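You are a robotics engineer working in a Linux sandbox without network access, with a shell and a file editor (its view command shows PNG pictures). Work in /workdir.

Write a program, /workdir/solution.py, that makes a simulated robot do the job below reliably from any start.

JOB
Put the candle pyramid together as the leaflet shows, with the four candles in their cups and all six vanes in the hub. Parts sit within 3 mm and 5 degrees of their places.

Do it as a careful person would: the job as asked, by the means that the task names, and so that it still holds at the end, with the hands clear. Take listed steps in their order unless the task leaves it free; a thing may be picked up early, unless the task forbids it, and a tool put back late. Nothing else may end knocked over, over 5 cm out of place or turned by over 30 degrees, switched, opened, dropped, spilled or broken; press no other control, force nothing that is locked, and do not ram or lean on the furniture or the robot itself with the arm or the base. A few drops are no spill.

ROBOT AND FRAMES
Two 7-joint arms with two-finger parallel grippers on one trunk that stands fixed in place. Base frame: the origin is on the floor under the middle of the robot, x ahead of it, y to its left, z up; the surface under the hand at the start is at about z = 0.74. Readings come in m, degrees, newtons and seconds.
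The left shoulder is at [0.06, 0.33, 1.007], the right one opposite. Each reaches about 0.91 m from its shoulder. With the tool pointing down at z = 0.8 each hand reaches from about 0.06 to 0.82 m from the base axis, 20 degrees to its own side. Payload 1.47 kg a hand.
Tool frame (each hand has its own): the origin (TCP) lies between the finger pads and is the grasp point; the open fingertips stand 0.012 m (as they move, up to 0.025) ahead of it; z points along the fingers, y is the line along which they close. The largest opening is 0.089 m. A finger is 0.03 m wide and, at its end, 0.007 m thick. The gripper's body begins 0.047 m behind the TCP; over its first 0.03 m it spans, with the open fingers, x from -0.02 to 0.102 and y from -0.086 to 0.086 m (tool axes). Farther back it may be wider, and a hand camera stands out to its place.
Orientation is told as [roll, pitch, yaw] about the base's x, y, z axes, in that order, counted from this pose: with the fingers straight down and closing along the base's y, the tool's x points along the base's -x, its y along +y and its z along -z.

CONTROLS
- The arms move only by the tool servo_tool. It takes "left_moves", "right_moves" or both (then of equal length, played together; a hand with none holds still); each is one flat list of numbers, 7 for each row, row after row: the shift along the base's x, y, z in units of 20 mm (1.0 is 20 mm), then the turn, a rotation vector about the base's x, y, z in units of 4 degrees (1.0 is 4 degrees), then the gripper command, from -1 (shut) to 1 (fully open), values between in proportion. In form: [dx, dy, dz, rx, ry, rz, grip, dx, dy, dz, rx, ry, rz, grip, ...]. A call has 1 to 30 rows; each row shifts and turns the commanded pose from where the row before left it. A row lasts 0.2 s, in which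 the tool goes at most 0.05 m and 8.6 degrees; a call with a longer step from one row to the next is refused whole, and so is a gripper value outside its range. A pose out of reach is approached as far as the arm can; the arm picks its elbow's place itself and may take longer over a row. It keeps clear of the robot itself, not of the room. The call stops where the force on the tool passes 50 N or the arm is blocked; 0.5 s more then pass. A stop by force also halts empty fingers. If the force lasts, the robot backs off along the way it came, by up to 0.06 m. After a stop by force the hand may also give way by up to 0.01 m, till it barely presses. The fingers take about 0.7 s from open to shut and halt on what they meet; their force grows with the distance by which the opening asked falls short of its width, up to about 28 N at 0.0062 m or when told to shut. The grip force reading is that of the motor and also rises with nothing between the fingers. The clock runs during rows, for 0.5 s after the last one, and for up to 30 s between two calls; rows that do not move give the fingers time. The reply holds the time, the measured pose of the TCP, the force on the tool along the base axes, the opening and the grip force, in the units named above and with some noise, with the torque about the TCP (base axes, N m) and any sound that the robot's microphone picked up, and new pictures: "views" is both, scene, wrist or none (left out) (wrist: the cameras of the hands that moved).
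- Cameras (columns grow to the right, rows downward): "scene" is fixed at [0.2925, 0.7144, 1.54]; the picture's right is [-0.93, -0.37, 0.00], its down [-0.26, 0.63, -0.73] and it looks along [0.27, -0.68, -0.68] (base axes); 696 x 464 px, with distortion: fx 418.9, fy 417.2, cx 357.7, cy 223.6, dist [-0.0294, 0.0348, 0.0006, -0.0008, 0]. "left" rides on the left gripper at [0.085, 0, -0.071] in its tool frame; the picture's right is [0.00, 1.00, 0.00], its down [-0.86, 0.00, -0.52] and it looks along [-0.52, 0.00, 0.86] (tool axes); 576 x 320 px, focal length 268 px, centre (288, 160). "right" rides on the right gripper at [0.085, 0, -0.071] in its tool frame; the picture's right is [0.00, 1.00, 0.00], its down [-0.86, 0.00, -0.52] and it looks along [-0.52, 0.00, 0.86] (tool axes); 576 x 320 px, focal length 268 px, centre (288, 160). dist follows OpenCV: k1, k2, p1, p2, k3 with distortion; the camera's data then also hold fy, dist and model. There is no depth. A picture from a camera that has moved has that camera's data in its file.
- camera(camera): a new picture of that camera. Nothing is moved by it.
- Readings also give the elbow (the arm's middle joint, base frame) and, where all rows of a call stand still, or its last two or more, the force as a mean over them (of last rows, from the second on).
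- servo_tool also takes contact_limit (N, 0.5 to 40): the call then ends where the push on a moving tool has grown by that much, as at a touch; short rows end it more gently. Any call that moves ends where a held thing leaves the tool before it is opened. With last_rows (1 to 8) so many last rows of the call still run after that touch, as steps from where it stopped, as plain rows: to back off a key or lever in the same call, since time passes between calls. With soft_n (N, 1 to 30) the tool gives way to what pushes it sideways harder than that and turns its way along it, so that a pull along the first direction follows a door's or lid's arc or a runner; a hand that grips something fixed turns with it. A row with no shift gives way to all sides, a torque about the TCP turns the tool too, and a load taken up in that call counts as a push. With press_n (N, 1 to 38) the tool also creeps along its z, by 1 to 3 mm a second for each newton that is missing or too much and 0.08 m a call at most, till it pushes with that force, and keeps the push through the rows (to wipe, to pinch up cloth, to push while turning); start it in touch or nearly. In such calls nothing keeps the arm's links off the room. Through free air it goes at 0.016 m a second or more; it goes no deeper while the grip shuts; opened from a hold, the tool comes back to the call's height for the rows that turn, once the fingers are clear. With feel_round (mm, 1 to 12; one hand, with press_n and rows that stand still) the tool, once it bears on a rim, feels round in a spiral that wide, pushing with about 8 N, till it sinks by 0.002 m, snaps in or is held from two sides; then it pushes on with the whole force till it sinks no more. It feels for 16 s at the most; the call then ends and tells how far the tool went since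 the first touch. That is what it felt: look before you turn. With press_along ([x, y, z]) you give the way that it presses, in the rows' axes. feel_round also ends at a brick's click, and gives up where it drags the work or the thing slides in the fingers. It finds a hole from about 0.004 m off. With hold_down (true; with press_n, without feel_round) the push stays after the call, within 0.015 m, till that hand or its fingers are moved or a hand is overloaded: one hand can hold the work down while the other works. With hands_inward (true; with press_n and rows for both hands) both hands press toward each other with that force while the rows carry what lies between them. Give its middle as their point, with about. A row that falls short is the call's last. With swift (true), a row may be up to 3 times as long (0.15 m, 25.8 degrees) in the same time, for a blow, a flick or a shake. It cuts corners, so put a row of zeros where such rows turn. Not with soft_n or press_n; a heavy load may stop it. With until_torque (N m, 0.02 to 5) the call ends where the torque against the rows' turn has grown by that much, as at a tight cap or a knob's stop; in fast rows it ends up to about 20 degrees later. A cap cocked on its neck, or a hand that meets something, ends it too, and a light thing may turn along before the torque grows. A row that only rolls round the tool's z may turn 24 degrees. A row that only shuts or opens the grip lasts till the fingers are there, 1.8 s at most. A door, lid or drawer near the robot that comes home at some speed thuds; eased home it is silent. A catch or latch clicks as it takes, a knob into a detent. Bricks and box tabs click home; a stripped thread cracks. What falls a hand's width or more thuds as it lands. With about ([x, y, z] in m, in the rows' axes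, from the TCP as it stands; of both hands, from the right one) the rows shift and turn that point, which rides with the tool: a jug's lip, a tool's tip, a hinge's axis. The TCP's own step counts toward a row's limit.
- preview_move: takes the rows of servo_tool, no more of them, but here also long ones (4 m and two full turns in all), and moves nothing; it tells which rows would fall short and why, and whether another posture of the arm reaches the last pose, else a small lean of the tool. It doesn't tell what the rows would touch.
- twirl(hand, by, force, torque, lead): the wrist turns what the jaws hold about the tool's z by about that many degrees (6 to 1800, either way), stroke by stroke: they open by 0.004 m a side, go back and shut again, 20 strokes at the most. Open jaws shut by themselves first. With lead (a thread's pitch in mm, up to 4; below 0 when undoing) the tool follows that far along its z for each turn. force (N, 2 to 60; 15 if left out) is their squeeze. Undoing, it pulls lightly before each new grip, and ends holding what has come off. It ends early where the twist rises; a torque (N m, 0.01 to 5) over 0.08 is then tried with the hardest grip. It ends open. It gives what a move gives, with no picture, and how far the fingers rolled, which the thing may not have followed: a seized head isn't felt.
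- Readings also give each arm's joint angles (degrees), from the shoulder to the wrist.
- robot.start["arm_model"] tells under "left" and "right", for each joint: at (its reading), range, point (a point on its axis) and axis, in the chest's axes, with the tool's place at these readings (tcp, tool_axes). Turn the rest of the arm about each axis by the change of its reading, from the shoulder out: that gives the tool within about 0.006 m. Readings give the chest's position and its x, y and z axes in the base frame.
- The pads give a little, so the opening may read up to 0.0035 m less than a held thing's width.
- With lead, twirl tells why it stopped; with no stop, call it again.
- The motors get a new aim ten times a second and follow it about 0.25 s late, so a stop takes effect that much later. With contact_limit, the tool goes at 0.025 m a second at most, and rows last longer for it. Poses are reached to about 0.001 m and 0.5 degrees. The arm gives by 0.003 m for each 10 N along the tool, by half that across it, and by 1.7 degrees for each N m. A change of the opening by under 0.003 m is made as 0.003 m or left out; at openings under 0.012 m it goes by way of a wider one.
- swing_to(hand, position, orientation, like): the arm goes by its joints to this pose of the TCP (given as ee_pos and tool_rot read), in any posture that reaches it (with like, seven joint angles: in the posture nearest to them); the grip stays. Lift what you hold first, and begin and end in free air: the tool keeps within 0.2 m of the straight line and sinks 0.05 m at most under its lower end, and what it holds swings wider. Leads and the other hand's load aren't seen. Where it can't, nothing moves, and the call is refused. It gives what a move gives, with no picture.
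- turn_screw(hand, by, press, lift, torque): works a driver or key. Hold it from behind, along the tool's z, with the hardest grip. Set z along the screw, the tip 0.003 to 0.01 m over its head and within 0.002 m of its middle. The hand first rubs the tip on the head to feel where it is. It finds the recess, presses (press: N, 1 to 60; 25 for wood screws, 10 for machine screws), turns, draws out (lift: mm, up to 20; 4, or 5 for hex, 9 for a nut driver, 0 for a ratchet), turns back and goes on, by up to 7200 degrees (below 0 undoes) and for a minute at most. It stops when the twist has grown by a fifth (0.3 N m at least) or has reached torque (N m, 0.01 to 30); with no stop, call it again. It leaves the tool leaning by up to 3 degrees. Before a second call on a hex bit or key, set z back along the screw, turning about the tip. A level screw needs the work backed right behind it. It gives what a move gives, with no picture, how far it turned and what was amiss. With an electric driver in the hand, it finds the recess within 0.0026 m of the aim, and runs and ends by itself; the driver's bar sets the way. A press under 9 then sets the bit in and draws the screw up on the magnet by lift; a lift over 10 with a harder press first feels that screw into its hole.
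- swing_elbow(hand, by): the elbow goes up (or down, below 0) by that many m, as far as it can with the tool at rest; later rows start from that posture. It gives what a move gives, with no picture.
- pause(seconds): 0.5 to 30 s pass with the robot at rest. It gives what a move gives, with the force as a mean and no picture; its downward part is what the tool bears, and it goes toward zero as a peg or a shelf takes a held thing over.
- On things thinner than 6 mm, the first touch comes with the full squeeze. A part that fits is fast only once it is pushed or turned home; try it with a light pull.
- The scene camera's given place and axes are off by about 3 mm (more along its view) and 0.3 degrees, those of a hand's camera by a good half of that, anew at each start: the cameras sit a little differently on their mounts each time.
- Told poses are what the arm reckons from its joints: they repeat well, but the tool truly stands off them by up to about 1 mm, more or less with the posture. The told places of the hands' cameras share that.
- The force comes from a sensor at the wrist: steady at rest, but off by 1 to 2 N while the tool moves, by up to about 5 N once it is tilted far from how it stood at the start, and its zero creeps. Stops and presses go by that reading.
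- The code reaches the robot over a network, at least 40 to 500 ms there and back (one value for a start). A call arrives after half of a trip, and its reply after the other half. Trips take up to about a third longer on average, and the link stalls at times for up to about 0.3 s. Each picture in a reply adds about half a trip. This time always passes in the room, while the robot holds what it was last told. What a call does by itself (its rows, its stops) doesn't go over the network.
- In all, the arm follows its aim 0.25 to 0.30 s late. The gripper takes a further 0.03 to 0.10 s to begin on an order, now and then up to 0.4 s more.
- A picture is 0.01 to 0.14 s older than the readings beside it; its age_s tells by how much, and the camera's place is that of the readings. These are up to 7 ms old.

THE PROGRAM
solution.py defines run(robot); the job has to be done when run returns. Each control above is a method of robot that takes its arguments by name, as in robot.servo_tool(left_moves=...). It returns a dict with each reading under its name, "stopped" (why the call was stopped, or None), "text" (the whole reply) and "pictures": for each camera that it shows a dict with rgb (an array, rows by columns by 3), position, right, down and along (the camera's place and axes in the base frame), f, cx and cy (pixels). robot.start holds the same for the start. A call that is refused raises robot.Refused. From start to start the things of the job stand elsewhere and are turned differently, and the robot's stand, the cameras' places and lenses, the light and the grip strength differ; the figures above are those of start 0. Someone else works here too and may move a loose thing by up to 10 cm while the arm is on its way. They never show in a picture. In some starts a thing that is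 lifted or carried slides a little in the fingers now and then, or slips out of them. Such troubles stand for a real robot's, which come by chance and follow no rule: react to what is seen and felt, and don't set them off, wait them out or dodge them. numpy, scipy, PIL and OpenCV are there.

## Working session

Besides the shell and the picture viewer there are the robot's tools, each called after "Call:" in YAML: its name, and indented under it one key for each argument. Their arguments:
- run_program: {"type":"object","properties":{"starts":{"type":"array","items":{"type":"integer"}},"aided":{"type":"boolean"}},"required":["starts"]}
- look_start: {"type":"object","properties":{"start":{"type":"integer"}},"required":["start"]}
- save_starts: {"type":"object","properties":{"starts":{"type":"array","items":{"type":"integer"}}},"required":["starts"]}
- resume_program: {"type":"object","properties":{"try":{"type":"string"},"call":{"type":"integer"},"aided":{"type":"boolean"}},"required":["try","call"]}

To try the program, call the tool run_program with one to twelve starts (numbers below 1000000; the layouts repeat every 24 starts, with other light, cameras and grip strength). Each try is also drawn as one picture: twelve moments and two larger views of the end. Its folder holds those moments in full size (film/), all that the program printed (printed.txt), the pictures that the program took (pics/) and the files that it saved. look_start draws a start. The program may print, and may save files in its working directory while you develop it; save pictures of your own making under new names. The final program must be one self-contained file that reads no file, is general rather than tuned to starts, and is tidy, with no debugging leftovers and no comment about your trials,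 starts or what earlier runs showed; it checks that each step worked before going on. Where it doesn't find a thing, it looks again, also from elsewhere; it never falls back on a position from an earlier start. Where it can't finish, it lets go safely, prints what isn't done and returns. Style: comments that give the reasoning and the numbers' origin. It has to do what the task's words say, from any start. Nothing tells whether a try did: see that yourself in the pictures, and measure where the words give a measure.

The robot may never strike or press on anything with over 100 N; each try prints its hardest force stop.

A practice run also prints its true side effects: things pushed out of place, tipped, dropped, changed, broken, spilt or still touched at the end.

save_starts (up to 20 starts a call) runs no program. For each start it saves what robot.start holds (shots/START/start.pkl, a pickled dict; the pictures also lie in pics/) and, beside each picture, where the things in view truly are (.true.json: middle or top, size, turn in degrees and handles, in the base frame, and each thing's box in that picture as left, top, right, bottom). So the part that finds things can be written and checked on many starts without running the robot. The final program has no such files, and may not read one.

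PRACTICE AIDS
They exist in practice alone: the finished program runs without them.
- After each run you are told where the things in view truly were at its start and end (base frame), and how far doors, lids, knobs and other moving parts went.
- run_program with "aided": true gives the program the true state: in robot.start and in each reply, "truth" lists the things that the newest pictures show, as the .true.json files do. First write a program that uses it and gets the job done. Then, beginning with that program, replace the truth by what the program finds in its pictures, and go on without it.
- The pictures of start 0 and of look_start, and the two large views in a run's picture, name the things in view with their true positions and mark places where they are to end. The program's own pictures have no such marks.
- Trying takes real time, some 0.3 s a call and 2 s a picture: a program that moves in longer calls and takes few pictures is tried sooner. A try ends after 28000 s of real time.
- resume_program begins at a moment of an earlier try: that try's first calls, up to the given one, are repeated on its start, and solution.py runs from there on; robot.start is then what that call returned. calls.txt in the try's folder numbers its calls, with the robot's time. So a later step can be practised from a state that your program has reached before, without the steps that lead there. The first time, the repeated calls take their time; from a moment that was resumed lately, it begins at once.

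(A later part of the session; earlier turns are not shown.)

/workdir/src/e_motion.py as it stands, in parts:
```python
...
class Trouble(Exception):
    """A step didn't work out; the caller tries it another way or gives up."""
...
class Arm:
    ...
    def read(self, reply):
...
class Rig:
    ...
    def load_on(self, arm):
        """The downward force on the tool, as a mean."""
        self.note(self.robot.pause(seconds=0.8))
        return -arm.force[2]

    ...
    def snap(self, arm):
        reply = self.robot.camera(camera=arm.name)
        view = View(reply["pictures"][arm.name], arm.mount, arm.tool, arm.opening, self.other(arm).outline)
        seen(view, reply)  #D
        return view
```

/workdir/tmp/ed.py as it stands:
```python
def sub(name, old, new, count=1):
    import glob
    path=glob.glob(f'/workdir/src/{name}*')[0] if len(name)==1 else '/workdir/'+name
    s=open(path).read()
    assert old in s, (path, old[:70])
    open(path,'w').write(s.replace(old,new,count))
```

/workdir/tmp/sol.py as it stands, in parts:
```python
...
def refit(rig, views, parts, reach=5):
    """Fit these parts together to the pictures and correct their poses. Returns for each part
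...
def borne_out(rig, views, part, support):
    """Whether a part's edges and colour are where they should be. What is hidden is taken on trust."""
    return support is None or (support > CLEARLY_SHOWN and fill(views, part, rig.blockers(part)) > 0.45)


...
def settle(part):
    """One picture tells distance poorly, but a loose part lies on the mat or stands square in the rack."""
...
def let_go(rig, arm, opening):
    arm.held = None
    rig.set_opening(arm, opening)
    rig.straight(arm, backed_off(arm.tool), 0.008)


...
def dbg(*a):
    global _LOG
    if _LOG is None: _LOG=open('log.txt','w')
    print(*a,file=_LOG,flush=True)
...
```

```bash
cd /workdir && grep -n -B14 -A2 "TROUBLE" runs/019_start20/log.txt | cut -c1-220; grep -n -A22 "^take" runs/019_start20/log.txt | head -26 | cut -c1-200
```

```text
598-         rows left 11 err [0.5, 0.8, -0.5, 0.0, 0.0, 0.0] F [ 0.1  0.2 -0.1] w 37.9   t 780.8
599-      guess hub [-0.3, 1.3, 0.7, 0.0, 0.0, 0.2] [0.62, 0.62, 0.42, 0.42, 0.42, 0.33, 0.42, 0.42, 0.42, 0.62]
600-    fit 56 views [111, 112] offs [[0.3, 3.3, 1.4]]
601-       hub       sup 0.77 n 744 fill 0.88 d [0.3, 0.0, -1.4, 0.1, 0.1, 0.1] T [0.2, -1.4, -0.4] tilt 0.1/0.0
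602-       bar       sup 0.81 n  60 fill 0.75 d [0.1, -0.5, -0.8, 0.0, 0.0, -0.2] T [-0.0, -1.3, 0.3] tilt 0.0/0.0
603-       base      sup 0.55 n 188 fill 0.59 d [0.2, 0.0, -0.2, 0.0, 0.0, -0.1] T [0.4, -0.2, -0.7] tilt 0.0/0.0
604-   SEATED hub [0.3, 0.0, -1.4, 0.1, 0.1, 0.1] 0.76814634
605-CHECKPOINT 12 seated 10 t 780.8 cpu 54
606-         rows right 17 err [0.0, -0.3, 0.7, 0.3, 0.0, 0.1] F [-0.4 -0.2  0.6] w 88.8   t 787.4
607-         rows left 30 err [0.3, 0.6, -0.3, 0.2, 0.5, 0.0] F [ 0.   0.1 -0.2] w 28.1   t 794.5
608-         rows left 2 err [0.2, -0.7, -0.8, 0.1, -0.1, -0.3] F [-0.1  0.5 -0.2] w 28.1   t 795.7
609-take vane left price 1.6 grip [-4.2, 0.0, 31.0, 178.5, 0.0, 23.5] w 12  
610-    fit 57 views [113] offs []
611-       vane      sup 0.10 n 278 fill 0.40 d [0.1, -1.8, -0.2, 0.1, -1.7, 0.9] T [-13.9, 4.2, -5.6] tilt 33.2/80.0
612:TROUBLE the vane isn't where it was seen
613-CHECKPOINT 13 seated 10 t 795.7 cpu 55
614-         rows left 26 err [0.5, 0.1, 1.6, -0.2, 0.0, 0.0] F [-0.1  0.2 -0.4] w 28.1   t 802.5
--
961-         rows left 3 err [-0.2, -0.1, -0.5, 0.1, 0.0, 0.0] F [0.  0.9 0.5] w 2.4   t 1257.5
962-         rows left 9 err [0.6, 0.4, 0.2, -0.1, 0.1, 0.1] F [ 0.   0.3 -0.7] w 2.4   t 1260.2
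963-   weight vane 0.10 False
964-         rows left 30 err [1.2, -0.8, 0.0, -0.2, 0.0, -0.1] F [ 0.1  0.7 -0.1] w 2.4   t 1270.2
965-         rows left 11 err [0.4, 0.2, 0.7, 0.2, 0.0, -0.1] F [0.3 0.5 0.1] w 2.4 ELB [141.   7. -46.]  t 1274.3
966-         rows left 1 err [-0.3, 0.0, -0.1, -0.1, -0.1, 0.0] F [-0.1  0.4 -0.1] w 2.4 ELB [132.   8. -40.]  t 1275.5
967-         rows right 19 err [-1.3, -0.5, -0.2, -0.2, 0.1, 0.4] F [ 3.1 -2.1  1.3] w 28.1   t 1280.4
968-    fit 97 views [178, 179] offs [[-0.3, 0.4, 0.6]]
969-       vane      sup 0.71 n 490 fill 0.96 d [-1.1, 0.3, 2.1, 0.1, -1.6, -0.2] T [0.4, 0.8, 0.5] tilt 69.3/69.0
970-         rows right 6 err [0.1, 0.0, 0.3, 0.2, 0.1, 0.0] F [ 3.2 -2.4  1. ] w 28.1   t 1283.3
971-         rows right 12 err [-0.1, 0.3, 0.0, -0.1, 0.0, 0.0] F [ 3.2 -2.5  1.2] w 28.1   t 1286.5
972-         rows right 3 err [0.0, 0.1, 0.1, 0.1, 0.0, 0.0] F [ 3.3 -2.4  1. ] w 12.0   t 1288.2
973-         rows left 3 err [0.0, 0.0, 0.0, 0.0, 0.0, 0.0] F [0.1 0.3 0. ] w 14.9 ELB [132.   8. -40.]  t 1289.8
974-         rows left 11 err [0.2, 0.1, 8.3, 0.0, 0.0, 0.0] F [ 0.3  0.4 -0.2] w 14.9 ELB [122.  -5. -32.]  t 1292.4
975:TROUBLE the left arm didn't get where it was sent (it fell short)
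976-CHECKPOINT 19 seated 15 t 1292.4 cpu 86
977-         rows right 18 err [-0.1, -0.1, 0.2, 0.0, -0.1, 0.1] F [0.  0.4 0.6] w 12.0   t 1297.2
191:take vane left price 5.9 grip [-4.2, 0.0, 31.0, 178.5, 0.0, 23.5] w 12  stop
192-    fit 1 views [13] offs []
193-       vane      sup 0.64 n 256 fill 0.99 d [0.7, -0.5, -0.1, 0.0, 0.0, 0.2] 
194-         rows left 6 err [-0.2, -0.3, -0.1, 0.0, -0.2, -0.1] F [-0.2  0.1  0. ] w 28.1   t 93.8
195-         rows left 12 err [-0.2, -0.2, 0.7, 0.0, 0.0, 0.0] F [ 0.  -0.1  0. ] w 28.1   t 97.0
196-         rows left 3 err [-0.2, -0.1, -0.1, 0.0, 0.1, 0.0] F [-0.2  0.1  0.1] w 12.0   t 98.8
197-         rows left 9 err [0.0, 0.4, -0.2, 0.0, -0.1, 0.0] F [-0.3  0.2 -0.2] w 12.0   t 101.5
198-   weight vane 0.10 True
199-    fit 2 views [14] offs []
200-       vane      sup 0.58 n 272 fill 0.94 d [-1.0, -0.1, 1.7, -0.5, -0.4, 0.3] 
201-         rows left 23 err [-0.3, 0.3, -0.9, -0.1, -0.1, -0.3] F [ 0.   0.1 -0.1] w 12.0   t 111.5
202-         rows left 14 err [0.2, -0.3, 0.8, 0.0, 0.0, 0.0] F [ 0.   0.1 -0.1] w 12.0   t 115.0
203-         rows left 10 err [0.1, 0.4, -0.5, 0.0, 0.0, 0.0] F [-0.1  0.3  0.1] w 12.0   t 117.9
204-         rows left 4 err [0.0, -0.4, 0.8, 0.0, 0.0, 0.0] F [-0.1  0.2  0.1] w 12.0   t 119.5
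205-         rows left 3 err [-0.2, 0.4, -0.8, 0.0, 0.0, 0.0] F [-0.1  0.4  0.1] w 28.1   t 121.2
206-         rows left 11 err [0.4, -0.6, 0.8, 0.0, 0.0, 0.0] F [-0.1 -0.1  0. ] w 28.1   t 124.2
207-CHECKPOINT 2 seated 0 t 124.2 cpu 22
208-         rows left 26 err [-0.5, -0.3, -0.4, 0.0, 0.0, 0.2] F [-0.2  0.2  0.1] w 28.1 ELB [ 57. -57.  -8.]  t 132.0
209-         rows right 16 err [0.8, -0.5, -0.3, 0.1, 0.0, 0.2] F [ 0.1 -0.5  0.2] w 28.1   t 136.3
210:take turntable right price 0.1 grip [-1.7, 1.0, 205.9, 168.8, -45.2, 22.2] w 6  
211-    fit 3 views [15] offs []
212-       turntable sup 0.82 n 350 fill 0.92 d [-0.2, 0.1, 0.5, -0.1, -0.1, 0.0] T [0.3, 1.1, 2.1] tilt 0.3/0.0
213-         rows right 6 err [0.2, 0.1, 0.3, 0.1, 0.0, -0.1] F [ 0.1 -0.6  0.2] w 28.1   t 140.4
214-         rows right 12 err [-1.2, -0.1, -0.3, 0.0, 0.0, 0.0] F [ 0.  -0.6  0.2] w 28.1   t 143.7
215-         rows right 3 err [0.1, 0.0, -0.2, 0.0, 0.0, 0.0] F [ 0.3 -0.6  0.5] w 6.0   t 145.5
216-         rows right 9 err [0.5, -0.1, -0.4, 0.0, 0.0, 0.0] F [ 0.1 -0.8 -0.5] w 6.0   t 148.2
```

```bash
cd /workdir && cat > tmp/e3.py <<'EOF'
import sys; sys.path.insert(0,'/workdir/tmp')
from ed import sub
sub('h','''    dbg("   weight %s %.2f" % (part.kind, rig.load_on(arm) - before), in_holder)  #D
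    # The lightest holder weighs 0.8 N, as do the turntable and the hub; the other parts are under 0.3 N.
    if in_holder and rig.load_on(arm) - before > (1.8 if part.kind in ("turntable", "hub") else 0.75):''',
'''    weight = rig.load_on(arm) - before
    dbg("   weight %s %.2f" % (part.kind, weight), in_holder)  #D
    # The rack weighs 2.2 N, the turntable and the hub 0.8 N, the other parts less; the reading is good to 0.5 N.
    if in_holder and weight > (1.2 if part.kind == "vane" else 1.8):''')
sub('h','''                return let_go(rig, arm, grip.opening)
''','''                let_go(rig, arm, grip.opening)
                views = [rig.snap(arm)]
                if not borne_out(rig, views, part, refit(rig, views, [part], reach=8)[part]):
                    raise Trouble(f"the {part.kind} has rolled over where it was laid down")
                return settle(part)
''')
EOF
python3 tmp/e3.py && python3 build.py && cat > tmp/lg.sh <<'EOF'
#!/bin/bash
# brief log: troubles and anything unusual
for d in "$@"; do echo "== $d: $(grep -c SEATED $d/log.txt) checks, $(grep CHECKPOINT $d/log.txt | tail -1)"
python3 - "$d" <<'PY'
import sys,re
L=open(sys.argv[1]+'/log.txt').read().splitlines();out=[];take='';n=0
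for i,l in enumerate(L):
    if l.startswith('take'):
        take=l;n=0;w=l.split()
        if float(w[4])>6 or 'stop' in l: out.append('%d %s %s %s %s'%(i+1,w[1],w[2],w[4],' '.join(w[13:])))
    elif 'TROUBLE' in l or 'GONE' in l: out.append('%d %s'%(i+1,l.strip()[:120]))
    elif 'no route' in l: out.append('%d noroute'%(i+1))
    elif 'lowered' in l:
        n+=1
        if n>1: out.append('%d again %s'%(i+1,take.split()[1]))
    elif 'SEATED' in l and not l.endswith('None') and float(l.split()[-1])<0.6: out.append('%d %s'%(i+1,l.strip()))
    elif 'guess' in l and 'hub' not in l: out.append('%d %s'%(i+1,l.strip()[:60]))
    elif 'stopped' in l and 'force on the tool changed' not in l and 'rows' in l: out.append('%d %s'%(i+1,l[l.index('stopped'):][:70]))
print(' | '.join(out))
PY
done
EOF
tmp/lg.sh runs/019_*
```

```text
== runs/019_start1: 16 checks, CHECKPOINT 18 seated 16 t 1005.5 cpu 86
165 noroute | 170 noroute | 363 again candle
== runs/019_start20: 16 checks, CHECKPOINT 20 seated 16 t 1369.9 cpu 95
191 vane left 5.9 12 stop | 554 again candle | 612 TROUBLE the vane isn't where it was seen | 652 GONE vane [0.391 0.394 0.748] | 975 TROUBLE the left arm didn't get where it was sent (it fell short)
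== runs/019_start23: 16 checks, CHECKPOINT 18 seated 16 t 1067.8 cpu 85
```

Call:
run_program:
  starts: [12,13,9,17,2,6]
  aided: true

```text
start 12: the program ran to its end; ended at 1594 s after 744 calls; force stops 0; side effects: none; picture: runs/020_start12/film.png
truly, at the start (base frame, m): pyramid base middle [0.544, -0.011, 0.764], turned -93.0 degrees; turntable middle [0.672, -0.221, 0.854], turned -80.0 degrees; wooden fir tree middle [0.571, -0.343, 0.777], turned 93.0 degrees; pillar middle [0.676, -0.36, 0.825], turned -62.0 degrees; pillar middle [0.7, -0.404, 0.825], turned -62.0 degrees; bridge bar middle [0.379, 0.278, 0.747], turned 141.0 degrees; candle middle [0.449, -0.166, 0.781], turned -125.0 degrees; candle middle [0.486, -0.193, 0.781], turned -125.0 degrees; candle middle [0.422, -0.204, 0.781], turned -125.0 degrees; candle middle [0.46, -0.23, 0.781], turned -125.0 degrees; vane hub middle [0.567, 0.176, 0.765], turned -83.0 degrees; vane middle [0.848, 0.527, 0.753], turned 12.0 degrees; vane middle [0.524, 0.497, 0.753], turned 91.0 degrees; vane middle [0.578, 0.366, 0.753], turned 69.0 degrees; vane middle [0.723, 0.269, 0.763], turned 0.0 degrees; vane middle [0.736, -0.085, 0.753], turned -120.0 degrees
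truly, at the end (base frame, m): pyramid base middle [0.544, -0.011, 0.764], turned -93.0 degrees; turntable middle [0.545, -0.01, 0.872], turned 178.0 degrees; wooden fir tree middle [0.545, -0.01, 0.855], turned -11.0 degrees; pillar middle [0.54, -0.089, 0.844], turned 87.0 degrees; pillar middle [0.548, 0.067, 0.844], turned -33.0 degrees; bridge bar middle [0.545, -0.01, 0.914], turned -93.0 degrees; candle middle [0.612, 0.037, 0.799], turned 56.0 degrees; candle middle [0.607, -0.065, 0.799], turned -129.0 degrees; candle middle [0.476, -0.059, 0.799], turned 32.0 degrees; candle middle [0.481, 0.044, 0.799], turned 86.0 degrees; vane hub middle [0.546, -0.01, 0.966], turned 162.0 degrees; vane middle [0.529, 0.067, 0.965], turned 102.0 degrees; vane middle [0.487, -0.063, 0.966], turned -138.0 degrees; vane middle [0.562, -0.088, 0.966], turned -78.0 degrees; vane middle [0.604, 0.043, 0.965], turned 42.0 degrees; vane middle [0.47, 0.015, 0.966], turned 162.0 degrees
Setback: the turntable isn't where it was seen.
The candle pyramid is put together.

start 13: the program ran to its end; ended at 1020 s after 704 calls; force stops 0; side effects: none; picture: runs/020_start13/film.png
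truly, at the start (base frame, m): pyramid base middle [0.642, -0.008, 0.764], turned -92.0 degrees; turntable middle [0.454, -0.282, 0.848], turned -104.0 degrees; wooden fir tree middle [0.581, -0.177, 0.777], turned 156.0 degrees; pillar middle [0.734, -0.359, 0.825], turned -100.0 degrees; pillar middle [0.725, -0.408, 0.825], turned -100.0 degrees; bridge bar middle [0.547, 0.385, 0.747], turned -168.0 degrees; candle middle [0.59, -0.295, 0.781], turned -90.0 degrees; candle middle [0.636, -0.294, 0.781], turned -90.0 degrees; candle middle [0.59, -0.341, 0.781], turned -90.0 degrees; candle middle [0.636, -0.34, 0.781], turned -90.0 degrees; vane hub middle [0.54, 0.181, 0.765], turned -121.0 degrees; vane middle [0.831, 0.52, 0.753], turned 52.0 degrees; vane middle [0.768, 0.364, 0.763], turned 0.0 degrees; vane middle [0.768, 0.312, 0.763], turned 0.0 degrees; vane middle [0.683, 0.466, 0.753], turned -85.0 degrees; vane middle [0.767, 0.208, 0.763], turned 0.0 degrees
truly, at the end (base frame, m): pyramid base middle [0.642, -0.008, 0.764], turned -92.0 degrees; turntable middle [0.642, -0.008, 0.872], turned 50.0 degrees; wooden fir tree middle [0.642, -0.008, 0.855], turned 34.0 degrees; pillar middle [0.644, 0.07, 0.844], turned -65.0 degrees; pillar middle [0.64, -0.086, 0.844], turned -62.0 degrees; bridge bar middle [0.641, -0.007, 0.914], turned -91.0 degrees; candle middle [0.575, -0.057, 0.799], turned 133.0 degrees; candle middle [0.578, 0.045, 0.799], turned 109.0 degrees; vane hub middle [0.54, 0.181, 0.765], turned -121.0 degrees; vane middle [0.831, 0.52, 0.753], turned 52.0 degrees; vane middle [0.768, 0.364, 0.763], turned 0.0 degrees; vane middle [0.768, 0.312, 0.763], turned 0.0 degrees; vane middle [0.683, 0.466, 0.753], turned -85.0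 degrees; vane middle [0.767, 0.208, 0.763], turned 0.0 degrees; vane middle [0.318, 0.241, 0.753], turned 59.0 degrees
Setback: the tree isn't where it was seen.
Setback: the candle hasn't stayed in its seat.
Setback: the candle isn't where it was seen.
Setback: found no way to take up the next part.
Setback: found no way to take up the next part.
Setback: the candle isn't where it was seen.
Setback: found no way to take up the next part.
Not done; still to be put in: 1 x candle, 1 x hub, 6 x vane.

start 9: the program ran to its end; ended at 2030 s after 1065 calls; force stops 0; side effects: none; picture: runs/020_start9/film.png
truly, at the start (base frame, m): pyramid base middle [0.654, -0.008, 0.764], turned -98.0 degrees; turntable middle [0.715, -0.214, 0.854], turned -92.0 degrees; wooden fir tree middle [0.577, -0.396, 0.777], turned -104.0 degrees; pillar middle [0.86, -0.277, 0.825], turned -80.0 degrees; pillar middle [0.869, -0.326, 0.825], turned -80.0 degrees; bridge bar middle [0.498, 0.318, 0.747], turned -177.0 degrees; candle middle [0.434, -0.189, 0.781], turned -62.0 degrees; candle middle [0.475, -0.168, 0.781], turned -62.0 degrees; candle middle [0.455, -0.23, 0.781], turned -62.0 degrees; candle middle [0.496, -0.209, 0.781], turned -62.0 degrees; vane hub middle [0.517, 0.192, 0.765], turned 123.0 degrees; vane middle [0.773, 0.425, 0.763], turned 0.0 degrees; vane middle [0.625, 0.498, 0.753], turned 170.0 degrees; vane middle [0.583, 0.381, 0.753], turned -177.0 degrees; vane middle [0.773, 0.269, 0.763], turned 0.0 degrees; vane middle [0.773, 0.217, 0.763], turned 0.0 degrees
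truly, at the end (base frame, m): pyramid base middle [0.654, -0.008, 0.764], turned -98.0 degrees; turntable middle [0.653, -0.009, 0.872], turned -74.0 degrees; wooden fir tree middle [0.653, -0.009, 0.855], turned 29.0 degrees; pillar middle [0.664, 0.069, 0.844], turned -129.0 degrees; pillar middle [0.643, -0.085, 0.844], turned -38.0 degrees; bridge bar middle [0.653, -0.008, 0.914], turned -98.0 degrees; candle middle [0.582, -0.05, 0.799], turned -24.0 degrees; candle middle [0.712, -0.067, 0.799], turned 73.0 degrees; candle middle [0.596, 0.052, 0.799], turned 69.0 degrees; candle middle [0.725, 0.033, 0.799], turned 95.0 degrees; vane hub middle [0.653, -0.009, 0.966], turned 96.0 degrees; vane middle [0.644, 0.07, 0.966], turned 96.0 degrees; vane middle [0.58, 0.023, 0.966], turned 156.0 degrees
Setback: the candle isn't in the fingers as it should be.
Setback: found no way to a seat for the candle.
Setback: the candle isn't where it was seen.
Setback: found no way to a seat for the candle.
Setback: the candle has rolled over where it was laid down.
Setback: the vane has slipped out of the left hand.
The candle pyramid is put together.

start 17: the program ran to its end; ended at 1863 s after 1151 calls; force stops 0; side effects: none; picture: runs/020_start17/film.png
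truly, at the start (base frame, m): pyramid base middle [0.654, -0.006, 0.764], turned -90.0 degrees; turntable middle [0.717, -0.192, 0.854], turned -91.0 degrees; wooden fir tree middle [0.389, -0.105, 0.777], turned 160.0 degrees; pillar middle [0.806, -0.308, 0.825], turned -102.0 degrees; pillar middle [0.795, -0.357, 0.825], turned -102.0 degrees; bridge bar middle [0.368, 0.16, 0.747], turned -145.0 degrees; candle middle [0.55, -0.297, 0.781], turned -86.0 degrees; candle middle [0.596, -0.294, 0.781], turned -86.0 degrees; candle middle [0.554, -0.343, 0.781], turned -86.0 degrees; candle middle [0.599, -0.34, 0.781], turned -86.0 degrees; vane hub middle [0.634, 0.199, 0.765], turned -93.0 degrees; vane middle [0.748, 0.531, 0.753], turned 94.0 degrees; vane middle [0.773, 0.373, 0.763], turned 0.0 degrees; vane middle [0.444, 0.339, 0.753], turned 78.0 degrees; vane middle [0.773, 0.269, 0.763], turned 0.0 degrees; vane middle [0.773, 0.217, 0.763], turned 0.0 degrees
truly, at the end (base frame, m): pyramid base middle [0.655, -0.005, 0.764], turned -89.0 degrees; turntable middle [0.654, -0.006, 0.872], turned -79.0 degrees; wooden fir tree middle [0.654, -0.006, 0.855], turned 49.0 degrees; pillar middle [0.654, 0.073, 0.844], turned -78.0 degrees; pillar middle [0.655, -0.083, 0.844], turned -74.0 degrees; bridge bar middle [0.655, -0.006, 0.914], turned -89.0 degrees; candle middle [0.719, 0.047, 0.799], turned -118.0 degrees; candle middle [0.589, 0.045, 0.799], turned 14.0 degrees; candle middle [0.72, -0.056, 0.799], turned 104.0 degrees; candle middle [0.59, -0.056, 0.799], turned 58.0 degrees; vane hub middle [0.654, -0.006, 0.966], turned -88.0 degrees; vane middle [0.657, -0.085, 0.964], turned -88.0 degrees; vane middle [0.721, 0.036, 0.966], turned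 32.0 degrees; vane middle [0.587, -0.048, 0.965], turned -148.0 degrees; vane middle [0.584, 0.031, 0.966], turned 152.0 degrees; vane middle [0.724, -0.044, 0.965], turned -28.0 degrees
Setback: found no way to a seat for the candle.
Setback: found no way to a seat for the candle.
Setback: found no way to a seat for the candle.
Setback: found no way to a seat for the candle.
Setback: the vane has rolled over where it was laid down.
Setback: found no way to a seat for the vane.
Setback: found no way to a seat for the vane.
Setback: the right arm didn't get where it was sent (it fell short).
The candle pyramid is put together.

start 2: the program ran to its end; ended at 1183 s after 667 calls; force stops 0; side effects: none; picture: runs/020_start2/film.png
truly, at the start (base frame, m): pyramid base middle [0.579, -0.061, 0.764], turned -83.0 degrees; turntable middle [0.829, -0.186, 0.848], turned 117.0 degrees; wooden fir tree middle [0.814, -0.367, 0.777], turned -143.0 degrees; pillar middle [0.678, -0.394, 0.825], turned -77.0 degrees; pillar middle [0.69, -0.443, 0.825], turned -77.0 degrees; bridge bar middle [0.423, 0.233, 0.747], turned -1.0 degrees; candle middle [0.438, -0.3, 0.781], turned -123.0 degrees; candle middle [0.477, -0.325, 0.781], turned -123.0 degrees; candle middle [0.413, -0.338, 0.781], turned -123.0 degrees; candle middle [0.451, -0.363, 0.781], turned -123.0 degrees; vane hub middle [0.496, 0.142, 0.765], turned -93.0 degrees; vane middle [0.838, 0.486, 0.753], turned 2.0 degrees; vane middle [0.709, 0.346, 0.763], turned 0.0 degrees; vane middle [0.709, 0.294, 0.763], turned 0.0 degrees; vane middle [0.709, 0.242, 0.763], turned 0.0 degrees; vane middle [0.394, 0.323, 0.753], turned 130.0 degrees
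truly, at the end (base frame, m): pyramid base middle [0.579, -0.061, 0.764], turned -83.0 degrees; turntable middle [0.58, -0.06, 0.872], turned 148.0 degrees; wooden fir tree middle [0.58, -0.061, 0.855], turned -102.0 degrees; pillar middle [0.589, -0.138, 0.844], turned 82.0 degrees; pillar middle [0.57, 0.017, 0.844], turned -38.0 degrees; bridge bar middle [0.58, -0.061, 0.914], turned 97.0 degrees; candle middle [0.521, -0.12, 0.799], turned -46.0 degrees; candle middle [0.509, -0.018, 0.799], turned 26.0 degrees; candle middle [0.638, -0.002, 0.799], turned 149.0 degrees; candle middle [0.651, -0.103, 0.799], turned -149.0 degrees; vane hub middle [0.58, -0.06, 0.966], turned -83.0 degrees; vane middle [0.653, -0.09, 0.966], turned -23.0 degrees; vane middle [0.517, -0.108, 0.966], turned -143.0 degrees; vane middle [0.643, -0.012, 0.965], turned 37.0 degrees; candle block middle [0.445, -0.331, 0.75], turned -123.0 degrees
Setback: the tree isn't where it was seen.
The candle pyramid is put together.

start 6: the program ran to its end; ended at 1155 s after 687 calls; force stops 0; side effects: none; picture: runs/020_start6/film.png
truly, at the start (base frame, m): pyramid base middle [0.658, -0.006, 0.764], turned -83.0 degrees; turntable middle [0.742, -0.212, 0.854], turned -84.0 degrees; wooden fir tree middle [0.504, -0.198, 0.777], turned 73.0 degrees; pillar middle [0.797, -0.344, 0.825], turned -125.0 degrees; pillar middle [0.768, -0.385, 0.825], turned -125.0 degrees; bridge bar middle [0.42, 0.144, 0.747], turned 50.0 degrees; candle middle [0.472, -0.278, 0.781], turned -111.0 degrees; candle middle [0.514, -0.295, 0.781], turned -111.0 degrees; candle middle [0.455, -0.321, 0.781], turned -111.0 degrees; candle middle [0.498, -0.338, 0.781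], turned -111.0 degrees; vane hub middle [0.612, 0.28, 0.765], turned -58.0 degrees; vane middle [0.541, 0.426, 0.754], turned -87.0 degrees; vane middle [0.773, 0.373, 0.763], turned 0.0 degrees; vane middle [0.756, 0.532, 0.753], turned 99.0 degrees; vane middle [0.773, 0.269, 0.763], turned 0.0 degrees; vane middle [0.773, 0.217, 0.763], turned 0.0 degrees
truly, at the end (base frame, m): pyramid base middle [0.658, -0.006, 0.764], turned -83.0 degrees; turntable middle [0.658, -0.006, 0.872], turned -67.0 degrees; wooden fir tree middle [0.658, -0.006, 0.855], turned 26.0 degrees; pillar middle [0.648, 0.072, 0.844], turned -173.0 degrees; pillar middle [0.668, -0.083, 0.844], turned -98.0 degrees; bridge bar middle [0.658, -0.006, 0.914], turned 97.0 degrees; candle middle [0.6, -0.065, 0.799], turned 11.0 degrees; candle middle [0.587, 0.037, 0.799], turned 10.0 degrees; candle middle [0.717, 0.053, 0.799], turned 168.0 degrees; candle middle [0.73, -0.048, 0.799], turned -95.0 degrees; vane hub middle [0.658, -0.006, 0.966], turned 127.0 degrees; vane middle [0.628, -0.08, 0.966], turned -113.0 degrees; vane middle [0.609, 0.056, 0.965], turned 128.0 degrees; vane middle [0.688, 0.067, 0.965], turned 67.0 degrees; vane middle [0.736, 0.004, 0.965], turned 7.0 degrees; vane middle [0.706, -0.069, 0.965], turned -53.0 degrees
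Setback: the vane has rolled over where it was laid down.
The candle pyramid is put together.
```

```bash
cd /workdir && tmp/lg.sh runs/020_*
```

```text
== runs/020_start12: 16 checks, CHECKPOINT 19 seated 16 t 1533.9 cpu 121
199 vane left 5.7 12 stop | 219 vane right 8.3 2 stop | 242 TROUBLE the turntable isn't where it was seen | 639 guess candle [-2.6, -0.3, 2.8, -0.1, 7.9, 0.0] [0.53, 0.53,  | 658 again candle | 674 again candle | 693 again candle | 841 noroute | 1050 vane left 10.3 15 second
== runs/020_start13: 10 checks, CHECKPOINT 16 seated 8 t 973.7 cpu 106
179 vane right 12.3 2 stop | 238 TROUBLE the tree isn't where it was seen | 298 GONE tree [ 0.578 -0.178  0.777] | 545 again candle | 565 again candle | 585 again candle | 684 again candle | 700 again candle | 711 SEATED candle [0.0, 0.0, -0.9, -0.3, 0.0, 0.0] 0.22226527 | 716 SEATED candle [-0.2, -0.1, -0.7, 0.8, 1.3, 0.0] 0.2937203 | 717 TROUBLE the candle hasn't stayed in its seat | 764 GONE candle [0.71  0.043 0.801] | 769 candle left 13.7 21 stop | 772 TROUBLE the candle isn't where it was seen | 819 TROUBLE found no way to take up the next part | 864 TROUBLE found no way to take up the next part | 911 candle left 16.7 21 stop | 914 TROUBLE the candle isn't where it was seen | 961 TROUBLE found no way to take up the next part
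== runs/020_start17: 16 checks, CHECKPOINT 30 seated 16 t 1812.3 cpu 185
273 SEATED tree [0.2, -0.5, 0.1, -1.2, 1.4, 0.0] 0.57433105 | 393 again bar | 531 again candle | 536 guess candle [4.2, -0.1, -1.7, -0.2, 32.5, -0.5] [0.52, 0.55 | 555 again candle | 582 again candle | 587 guess candle [4.1, -0.1, 6.6, 0.0, 11.7, 0.4] [0.5, 0.48, 0. | 605 guess candle [-14.8, -0.5, 7.3, -0.8, 31.9, -1.3] [0.5, 0.47 | 610 again candle | 630 again candle | 639 TROUBLE found no way to a seat for the candle | 667 TROUBLE found no way to a seat for the candle | 754 again candle | 759 guess candle [5.6, 0.0, 3.8, -0.2, 35.8, -0.3] [0.48, 0.48,  | 770 again candle | 789 guess candle [6.2, -0.4, -3.4, -0.2, -24.3, -0.1] [0.57, 0.5 | 802 again candle | 863 guess candle [-6.8, 0.0, -2.5, 0.4, 17.0, 0.9] [0.53, 0.57,  | 868 again candle | 888 again candle | 897 TROUBLE found no way to a seat for the candle | 931 TROUBLE found no way to a seat for the candle | 968 noroute | 983 noroute | 1172 vane left 7.8 12 stop | 1190 TROUBLE the vane has rolled over where it was laid down | 1229 GONE vane [ 0.462 -0.154  0.747] | 1309 noroute | 1310 TROUBLE found no way to a seat for the vane | 1332 noroute | 1333 TROUBLE found no way to a seat for the vane | 1423 vane left 9.1 6 second | 1434 noroute | 1441 TROUBLE the right arm didn't get where it was sent (it fell short) | 1558 vane left 9.6 15 second | 1571 guess vane [0.9, 0.2, 0.8, -0.4, -0.6, 0.9] [0.49, 0.49, 0.4
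== runs/020_start2: 16 checks, CHECKPOINT 19 seated 16 t 1132.5 cpu 105
184 TROUBLE the tree isn't where it was seen | 244 GONE tree [ 0.815 -0.373  0.777] | 940 vane left 9.4 15 second
== runs/020_start6: 16 checks, CHECKPOINT 20 seated 16 t 1110.1 cpu 108
171 vane left 5.9 12 stop | 189 TROUBLE the vane has rolled over where it was laid down | 248 GONE vane [0.321 0.321 0.747] | 507 again candle | 554 again candle | 907 vane left 7.8 12 stop | 989 vane left 10.6 15 second
== runs/020_start9: 16 checks, CHECKPOINT 25 seated 16 t 1968.4 cpu 142
187 vane right 9.2 2 stop | 535 guess candle [-3.5, -0.1, -0.8, 0.1, 6.8, 0.2] [0.57, 0.68,  | 563 guess candle [-18.9, -1.0, 10.0, 0.8, 24.7, 1.1] [0.42, 0.63 | 567 TROUBLE the candle isn't in the fingers as it should be | 597 TROUBLE found no way to a seat for the candle | 637 TROUBLE the candle isn't where it was seen | 686 GONE candle [ 0.616 -0.161  0.779] | 690 candle right 10.7 15 second | 752 again candle | 757 guess candle [0.7, 1.0, 2.2, 1.5, 22.0, 2.4] [0.52, 0.53, 0. | 776 again candle | 803 again candle | 823 again candle | 843 again candle | 852 TROUBLE found no way to a seat for the candle | 882 noroute | 893 TROUBLE the candle has rolled over where it was laid down | 941 GONE candle [ 0.604 -0.241  0.778] | 945 candle right 10.8 15 second | 1048 guess vane [1.5, 0.3, 10.8, 0.8, -12.4, -2.4] [0.4, 0.38, 0. | 1334 vane left 8.5 12 stop | 1344 stopped in row 15 (left hand): the held thing left the tool; the comma | 1345 TROUBLE the vane has slipped out of the left hand
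```

View /workdir/runs/020_start13/film.png

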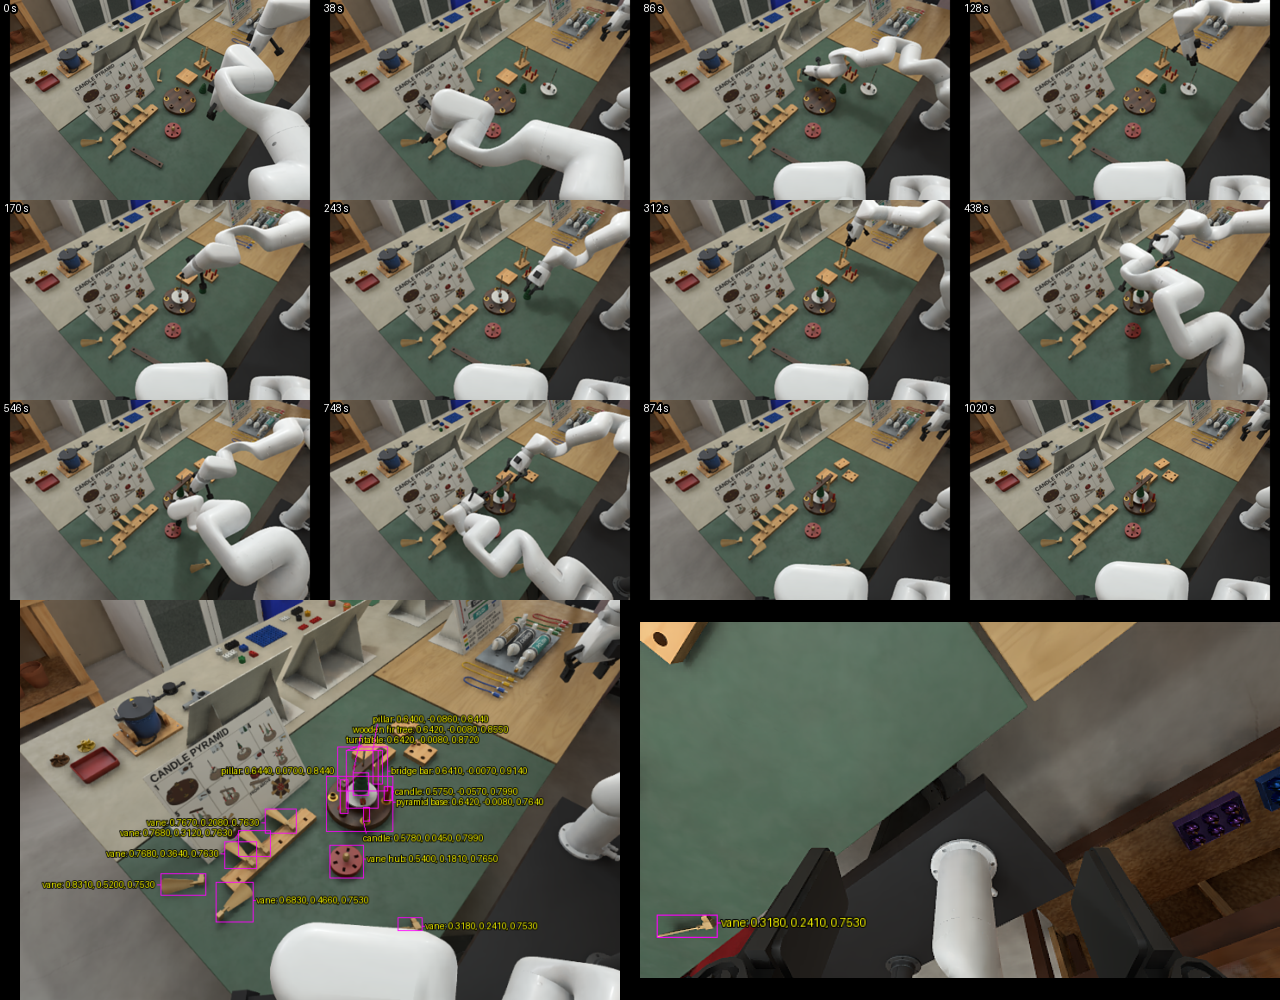

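```bash
cd /workdir && sed -n '522,600p;660,717p' runs/020_start13/log.txt | grep -v "  base  " | cut -c1-165
```

```text
       candle    sup 0.82 n 202 fill 0.94 d [-0.2, 0.0, -0.1, 0.0, 0.0, 0.0] T [0.7, -1.0, 2.1] tilt 0.1/0.0
         rows right 20 err [-0.8, 0.0, -2.2, 0.0, 0.0, 0.0] F [-1.3 -0.3  2.9] w 14.0   t 555.0
   lowered: [0.0, 0.2, -0.6, -0.1, -0.1, -0.1] F [-1.3 -0.3  2.9]
         rows right 2 err [0.2, 0.1, 1.0, 0.0, 0.0, 0.0] F [-1.1 -0.3  2.9] w 14.0   t 556.0
    fit 59 views [90, 91] offs [[-1.3, 0.2, -0.7]]
       candle    sup 0.69 n 162 fill 0.95 d [-2.7, 0.5, 2.5, 0.3, 7.5, -0.1] T [1.0, -1.1, 1.1] tilt 7.6/1.0
   measured [-0.3, -3.4, -1.7, -7.6, -0.3, -0.1] F [-1.1 -0.3  2.9]
         rows right 7 err [0.4, -0.9, 1.6, 0.0, 0.0, 0.0] F [-0.1  0.5 -0.1] w 14.0   t 558.3
         rows right 5 err [0.0, -0.1, -0.2, 0.3, 0.1, -0.1] F [-0.2  0.6 -0.4] w 14.0   t 559.9
    fit 60 views [92, 93] offs [[-1.3, 0.2, -1.1]]
       candle    sup 0.73 n 202 fill 0.93 d [2.3, -0.4, -1.9, -0.2, -6.7, 0.1] T [0.2, -0.3, 2.5] tilt 6.6/8.0
         rows right 4 err [0.2, 0.5, -0.2, -0.1, -0.3, 0.1] F [-0.2  0.4 -0.4] w 14.0   t 561.6
    fit 61 views [94, 95] offs [[-1.4, 0.2, -1.1]]
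       candle    sup 0.77 n 215 fill 0.94 d [0.6, 0.0, -0.4, -0.1, -1.1, 0.0] T [0.5, -0.6, 2.5] tilt 1.5/2.0
         rows right 4 err [-0.4, -0.2, 0.2, 0.0, 0.1, 0.1] F [-0.4  0.5 -0.4] w 14.0   t 563.4
    fit 62 views [96, 97] offs [[-1.5, 0.4, -1.2]]
       candle    sup 0.82 n 213 fill 0.94 d [0.3, -0.1, -0.2, 0.0, -0.2, 0.0] T [-0.0, -0.7, 3.2] tilt 0.0/0.0
         rows right 20 err [-0.5, 0.4, -2.7, 0.0, 0.0, 0.0] F [-0.4  0.4  0.3] w 14.0  stopped in row 20 (right hand): the force on the tool changed by as much as t 
   lowered: [-0.5, -0.2, -0.2, 0.0, 0.0, 0.0] F [-0.4  0.4  0.3]
         rows right 2 err [0.3, -0.3, 0.1, 0.0, 0.0, 0.0] F [-0.4  0.4 -0.3] w 14.0   t 569.5
    fit 63 views [98, 99] offs [[-1.1, 0.4, -1.0]]
       candle    sup 0.70 n 175 fill 0.96 d [-3.4, 0.3, 3.4, 0.3, 8.8, -0.1] T [1.6, -1.5, 0.7] tilt 8.9/1.0
   measured [-0.3, -4.0, -1.1, -8.8, -0.3, -0.1] F [-0.4  0.4 -0.3]
         rows right 7 err [-0.1, -0.4, 0.1, 0.0, 0.0, 0.0] F [-0.2  0.3 -0.1] w 14.0   t 571.8
         rows right 5 err [-0.6, 0.4, 0.2, 0.1, 0.0, 0.0] F [-0.3  0.4 -0.4] w 14.0   t 573.4
    fit 64 views [100, 101] offs [[-1.1, 0.2, -1.2]]
       candle    sup 0.72 n 202 fill 0.94 d [2.8, -0.3, -2.6, -0.2, -7.2, 0.1] T [0.8, -1.2, 3.0] tilt 7.1/9.0
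         rows right 5 err [0.5, -0.8, 0.1, -0.3, 0.1, 0.0] F [-0.4  0.5 -0.5] w 14.0   t 575.3
    fit 65 views [102, 103] offs [[-1.5, 0.1, -1.1]]
       candle    sup 0.76 n 221 fill 0.94 d [0.5, 0.2, -0.5, -0.2, -1.0, 0.1] T [0.7, -0.5, 3.4] tilt 1.1/2.0
         rows right 4 err [0.2, 0.5, -0.2, -0.2, -0.1, -0.1] F [-0.4  0.5 -0.4] w 14.0   t 577.1
    fit 66 views [104, 105] offs [[-1.2, 0.4, -1.2]]
       candle    sup 0.81 n 198 fill 0.94 d [0.2, -0.3, 0.3, 0.3, 0.0, -0.1] T [-0.2, -1.0, 2.9] tilt 0.2/1.0
         rows right 20 err [-0.7, 0.1, -2.7, 0.1, 0.0, 0.0] F [-0.2  0.3 -0.3] w 14.0  stopped in row 20 (right hand): the force on the tool changed by as much as t 
   lowered: [-0.1, 0.0, -0.2, 0.2, -0.4, 0.2] F [-0.2  0.3 -0.3]
         rows right 2 err [0.0, 0.0, -0.1, 0.0, 0.0, 0.0] F [-0.2  0.2 -0.1] w 14.0   t 583.2
    fit 67 views [106, 107] offs [[-1.2, 0.3, -1.0]]
       candle    sup 0.67 n 163 fill 0.95 d [-2.3, 0.6, 2.7, 0.1, 7.5, 0.0] T [0.8, -0.9, 1.2] tilt 7.4/1.0
   measured [-0.4, -4.0, -0.8, -7.3, -0.4, 0.1] F [-0.2  0.2 -0.1]
         rows right 7 err [-0.2, -0.3, -0.1, -0.1, 0.0, 0.1] F [-0.5  0.3 -0.3] w 14.0   t 585.5
         rows right 7 err [0.5, 0.5, 0.4, 0.1, 0.0, -0.1] F [-0.3  0.3 -0.4] w 14.0   t 587.5
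         rows left 18 err [0.0, -0.1, -0.2, -0.2, 0.1, 0.0] F [-0.1 -0.7 -1.1] w 88.8   t 591.8
         rows right 8 err [-0.6, 0.1, -0.3, 0.2, 0.1, 0.0] F [-0.4  0.6  0. ] w 14.0   t 594.1
         rows left 30 err [-0.4, -1.0, -1.5, 0.0, -0.3, -0.1] F [-1.  -0.5 -0.2] w 88.8   t 601.3
         rows left 8 err [0.0, 0.1, 0.2, 0.1, 0.2, 0.3] F [-1.  -0.8 -0.6] w 88.8   t 603.5
    fit 68 views [108, 109] offs [[0.2, 0.8, -1.4]]
       candle    sup 0.73 n 232 fill 0.92 d [2.7, 0.6, -3.0, 0.7, -7.9, -0.3] T [0.5, 0.2, 3.8] tilt 7.7/8.0
         rows right 7 err [0.2, -0.5, -0.5, -0.2, 0.0, 0.1] F [ 0.1  0.3 -0.1] w 14.0   t 605.9
    fit 69 views [110, 111] offs [[-0.2, 1.0, -1.2]]
       candle    sup 0.78 n 233 fill 0.95 d [0.6, -0.1, 1.0, 0.1, -1.0, 0.0] T [0.3, -0.1, 2.1] tilt 1.0/1.0
         rows right 20 err [-1.0, 0.3, -1.8, 0.0, 0.0, 0.0] F [-0.1  0.2  0.4] w 14.0  stopped in row 20 (right hand): the force on the tool changed by as much as t 
   lowered: [-0.3, 0.5, -1.0, 1.0, 0.0, -0.1] F [-0.1  0.2  0.4]
         rows right 2 err [0.1, -0.1, -0.2, 0.0, 0.0, 0.0] F [-0.1  0.3 -0.1] w 14.0   t 612.0
    fit 70 views [112, 113] offs [[-0.2, 1.0, -0.8]]
       candle    sup 0.78 n 150 fill 0.97 d [-0.6, 0.1, -0.8, 0.3, 0.8, -0.1] T [-0.1, -0.1, 3.5] tilt 0.3/1.0
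   measured [0.1, 0.1, 1.4, 0.1, -0.2, -0.1] F [-0.1  0.3 -0.1]
         rows right 3 err [-0.1, 0.1, 0.0, 0.0, 0.0, 0.0] F [-0.1  0.3 -0.1] w 31.6   t 613.7
         rows right 11 err [0.0, 0.4, -0.8, 0.0, 0.0, 0.0] F [0.1 0.1 0.1] w 31.6   t 616.5
    fit 71 views [114, 115] offs [[-0.2, 0.9, -1.1]]
       candle    sup 0.87 n 186 fill 0.91 d [0.0, -0.4, -0.9, -0.6, -0.2, 0.0] T [0.1, 0.0, 2.5] tilt 0.5/0.0
   SEATED candle [0.0, -0.4, -0.9, -0.6, -0.2, 0.0] 0.87167233
CHECKPOINT 10 seated 7 t 616.5 cpu 63
         rows left 30 err [-0.1, -1.2, 1.4, 0.0, 0.1, 0.3] F [ 0.1 -1.2 -0.5] w 88.8   t 624.7
         rows left 8 err [0.6, -0.3, 0.1, 0.0, 0.1, -0.4] F [-0.2 -1.  -1. ] w 88.8   t 626.9
         rows right 30 err [-1.6, 0.6, 0.2, 0.4, -0.2, 0.1] F [-1.5 -0.5 -0.4] w 35.6   t 634.4
    fit 81 views [132, 133] offs [[0.5, -0.6, 0.1]]
       candle    sup 0.71 n 243 fill 0.75 d [-0.8, -0.1, -1.2, 0.2, -0.7, 0.4] T [0.4, 3.6, 0.0] tilt 0.9/14.0
         rows left 20 err [13.5, 0.2, -3.8, 0.0, 0.0, 0.0] F [-0.9 -1.2  1.1] w 14.0  stopped in row 12 (left hand): the force on the tool changed by as much as  t 7
   lowered: [0.0, -0.2, 11.0, 0.2, -0.9, -0.1] F [-0.9 -1.2  1.1]
         rows left 2 err [-0.2, 0.0, 0.1, 0.0, 0.0, 0.0] F [-0.8 -1.2  0. ] w 14.0   t 724.8
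    fit 82 views [134, 135] offs [[0.3, -0.4, -0.3]]
       candle    sup 0.77 n 208 fill 0.75 d [0.7, 0.1, -0.3, 0.1, -1.3, 0.7] T [1.0, 3.9, 0.2] tilt 2.3/14.0
   measured [1.1, 0.9, 12.0, 0.9, -2.2, -0.2] F [-0.8 -1.2  0. ]
         rows left 5 err [0.3, -0.1, -0.1, 0.0, 0.0, 0.0] F [-0.7 -1.5  0.3] w 14.0   t 726.8
         rows left 4 err [-0.6, 0.0, 0.0, 0.0, -0.2, 0.0] F [-0.8 -1.4  0.6] w 14.0   t 728.2
    fit 83 views [136, 137] offs [[0.6, -0.7, -0.2]]
       candle    sup 0.75 n 202 fill 0.74 d [-1.0, -0.4, -2.7, 0.2, -0.5, -0.1] T [0.9, 7.1, -0.8] tilt 0.7/16.0
         rows left 4 err [0.1, 0.0, 0.6, 0.2, 0.1, -0.3] F [-0.7 -1.2  0.5] w 14.0   t 730.0
    fit 84 views [138, 139] offs [[0.3, -0.9, -0.2]]
       candle    sup 0.72 n 196 fill 0.71 d [-0.9, -0.4, -1.0, 0.5, -3.2, 1.6] T [2.2, 9.8, -2.2] tilt 3.4/16.0
         rows left 4 err [0.0, 0.2, -0.3, -0.1, 0.2, 0.2] F [-0.8 -1.3 -0.1] w 14.0   t 731.7
    fit 85 views [140, 141] offs [[0.5, -0.7, 0.1]]
       candle    sup 0.74 n 193 fill 0.67 d [0.2, 0.0, 0.2, 0.0, -4.2, 0.1] T [2.3, 10.9, -2.4] tilt 3.9/20.0
         rows left 20 err [0.1, -0.3, 0.0, 0.0, -0.1, 0.0] F [-1.1 -1.4  0.4] w 14.0   t 736.7
   lowered: [0.3, 0.0, -2.9, 3.4, -2.3, -0.5] F [-1.1 -1.4  0.4]
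         rows left 2 err [0.1, 0.3, 0.1, -0.1, 0.0, 0.0] F [-0.7 -1.3  0. ] w 14.0   t 737.7
    fit 86 views [142, 143] offs [[0.2, -0.7, -0.3]]
       candle    sup 0.65 n 146 fill 0.76 d [0.2, 0.2, 0.1, 0.0, 5.6, 0.4] T [1.8, 8.3, -1.4] tilt 1.7/20.0
   measured [-3.1, -5.2, -1.4, -1.6, 0.3, -0.3] F [-0.7 -1.3  0. ]
         rows left 7 err [0.3, -0.1, -0.1, 0.1, 0.0, 0.0] F [-1.  -1.4 -0.1] w 14.0   t 740.0
         rows left 4 err [0.0, -0.4, 0.0, -0.3, 0.3, 0.1] F [-1.  -1.9  0.2] w 14.0   t 741.4
    fit 87 views [144, 145] offs [[0.4, -0.4, 0.1]]
       candle    sup 0.73 n 193 fill 0.72 d [-0.4, -0.3, -0.2, 0.1, -3.6, -0.3] T [1.9, 9.7, -1.9] tilt 3.3/19.0
         rows left 4 err [-0.1, 0.0, 0.3, 0.0, -0.2, 0.0] F [-0.8 -1.1  0.2] w 14.0   t 743.1
    fit 88 views [146, 147] offs [[0.1, -0.5, -0.1]]
       candle    sup 0.67 n 191 fill 0.69 d [0.7, -0.3, -0.6, 0.1, 0.8, 0.0] T [2.7, 9.9, -2.7] tilt 0.7/22.0
         rows left 20 err [-0.2, 0.0, 0.0, 0.0, 0.0, 0.0] F [-0.9 -1.8  0.7] w 14.0   t 748.1
   lowered: [0.0, 0.0, -3.2, -0.5, 0.3, 0.2] F [-0.9 -1.8  0.7]
         rows left 2 err [0.2, -0.1, -0.1, 0.0, 0.0, 0.0] F [-1.1 -1.3  0.5] w 14.0   t 749.1
    fit 89 views [148, 149] offs [[0.3, -0.7, -0.2]]
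       candle    sup 0.77 n 119 fill 0.67 d [1.6, 0.2, -1.7, -0.1, 1.1, 0.0] T [2.6, 11.5, -0.2] tilt 1.7/22.0
   measured [0.4, 0.2, 0.0, -1.4, 0.8, 0.2] F [-1.1 -1.3  0.5]
         rows left 3 err [-0.1, 0.0, 0.0, 0.0, 0.0, 0.0] F [-0.9 -1.4  0.6] w 31.6   t 750.8
         rows left 11 err [-0.4, -0.3, -0.4, 0.0, 0.0, 0.0] F [-0.7 -1.3  0.3] w 31.6   t 753.6
    fit 90 views [150, 151] offs [[0.2, -0.5, -0.4]]
       candle    sup 0.22 n 181 fill 0.02 d [0.0, 0.0, -0.9, -0.3, 0.0, 0.0] 
   SEATED candle [0.0, 0.0, -0.9, -0.3, 0.0, 0.0] 0.22226527
         rows left 8 err [0.3, 0.7, -1.1, 0.1, 0.1, 0.1] F [-0.4 -1.2  0. ] w 88.8   t 756.3
    fit 91 views [152, 153] offs [[-0.1, -0.2, -0.3]]
       candle    sup 0.29 n 170 fill 0.03 d [-0.2, -0.1, -0.7, 0.8, 1.3, 0.0] 
   SEATED candle [-0.2, -0.1, -0.7, 0.8, 1.3, 0.0] 0.2937203
TROUBLE the candle hasn't stayed in its seat
```

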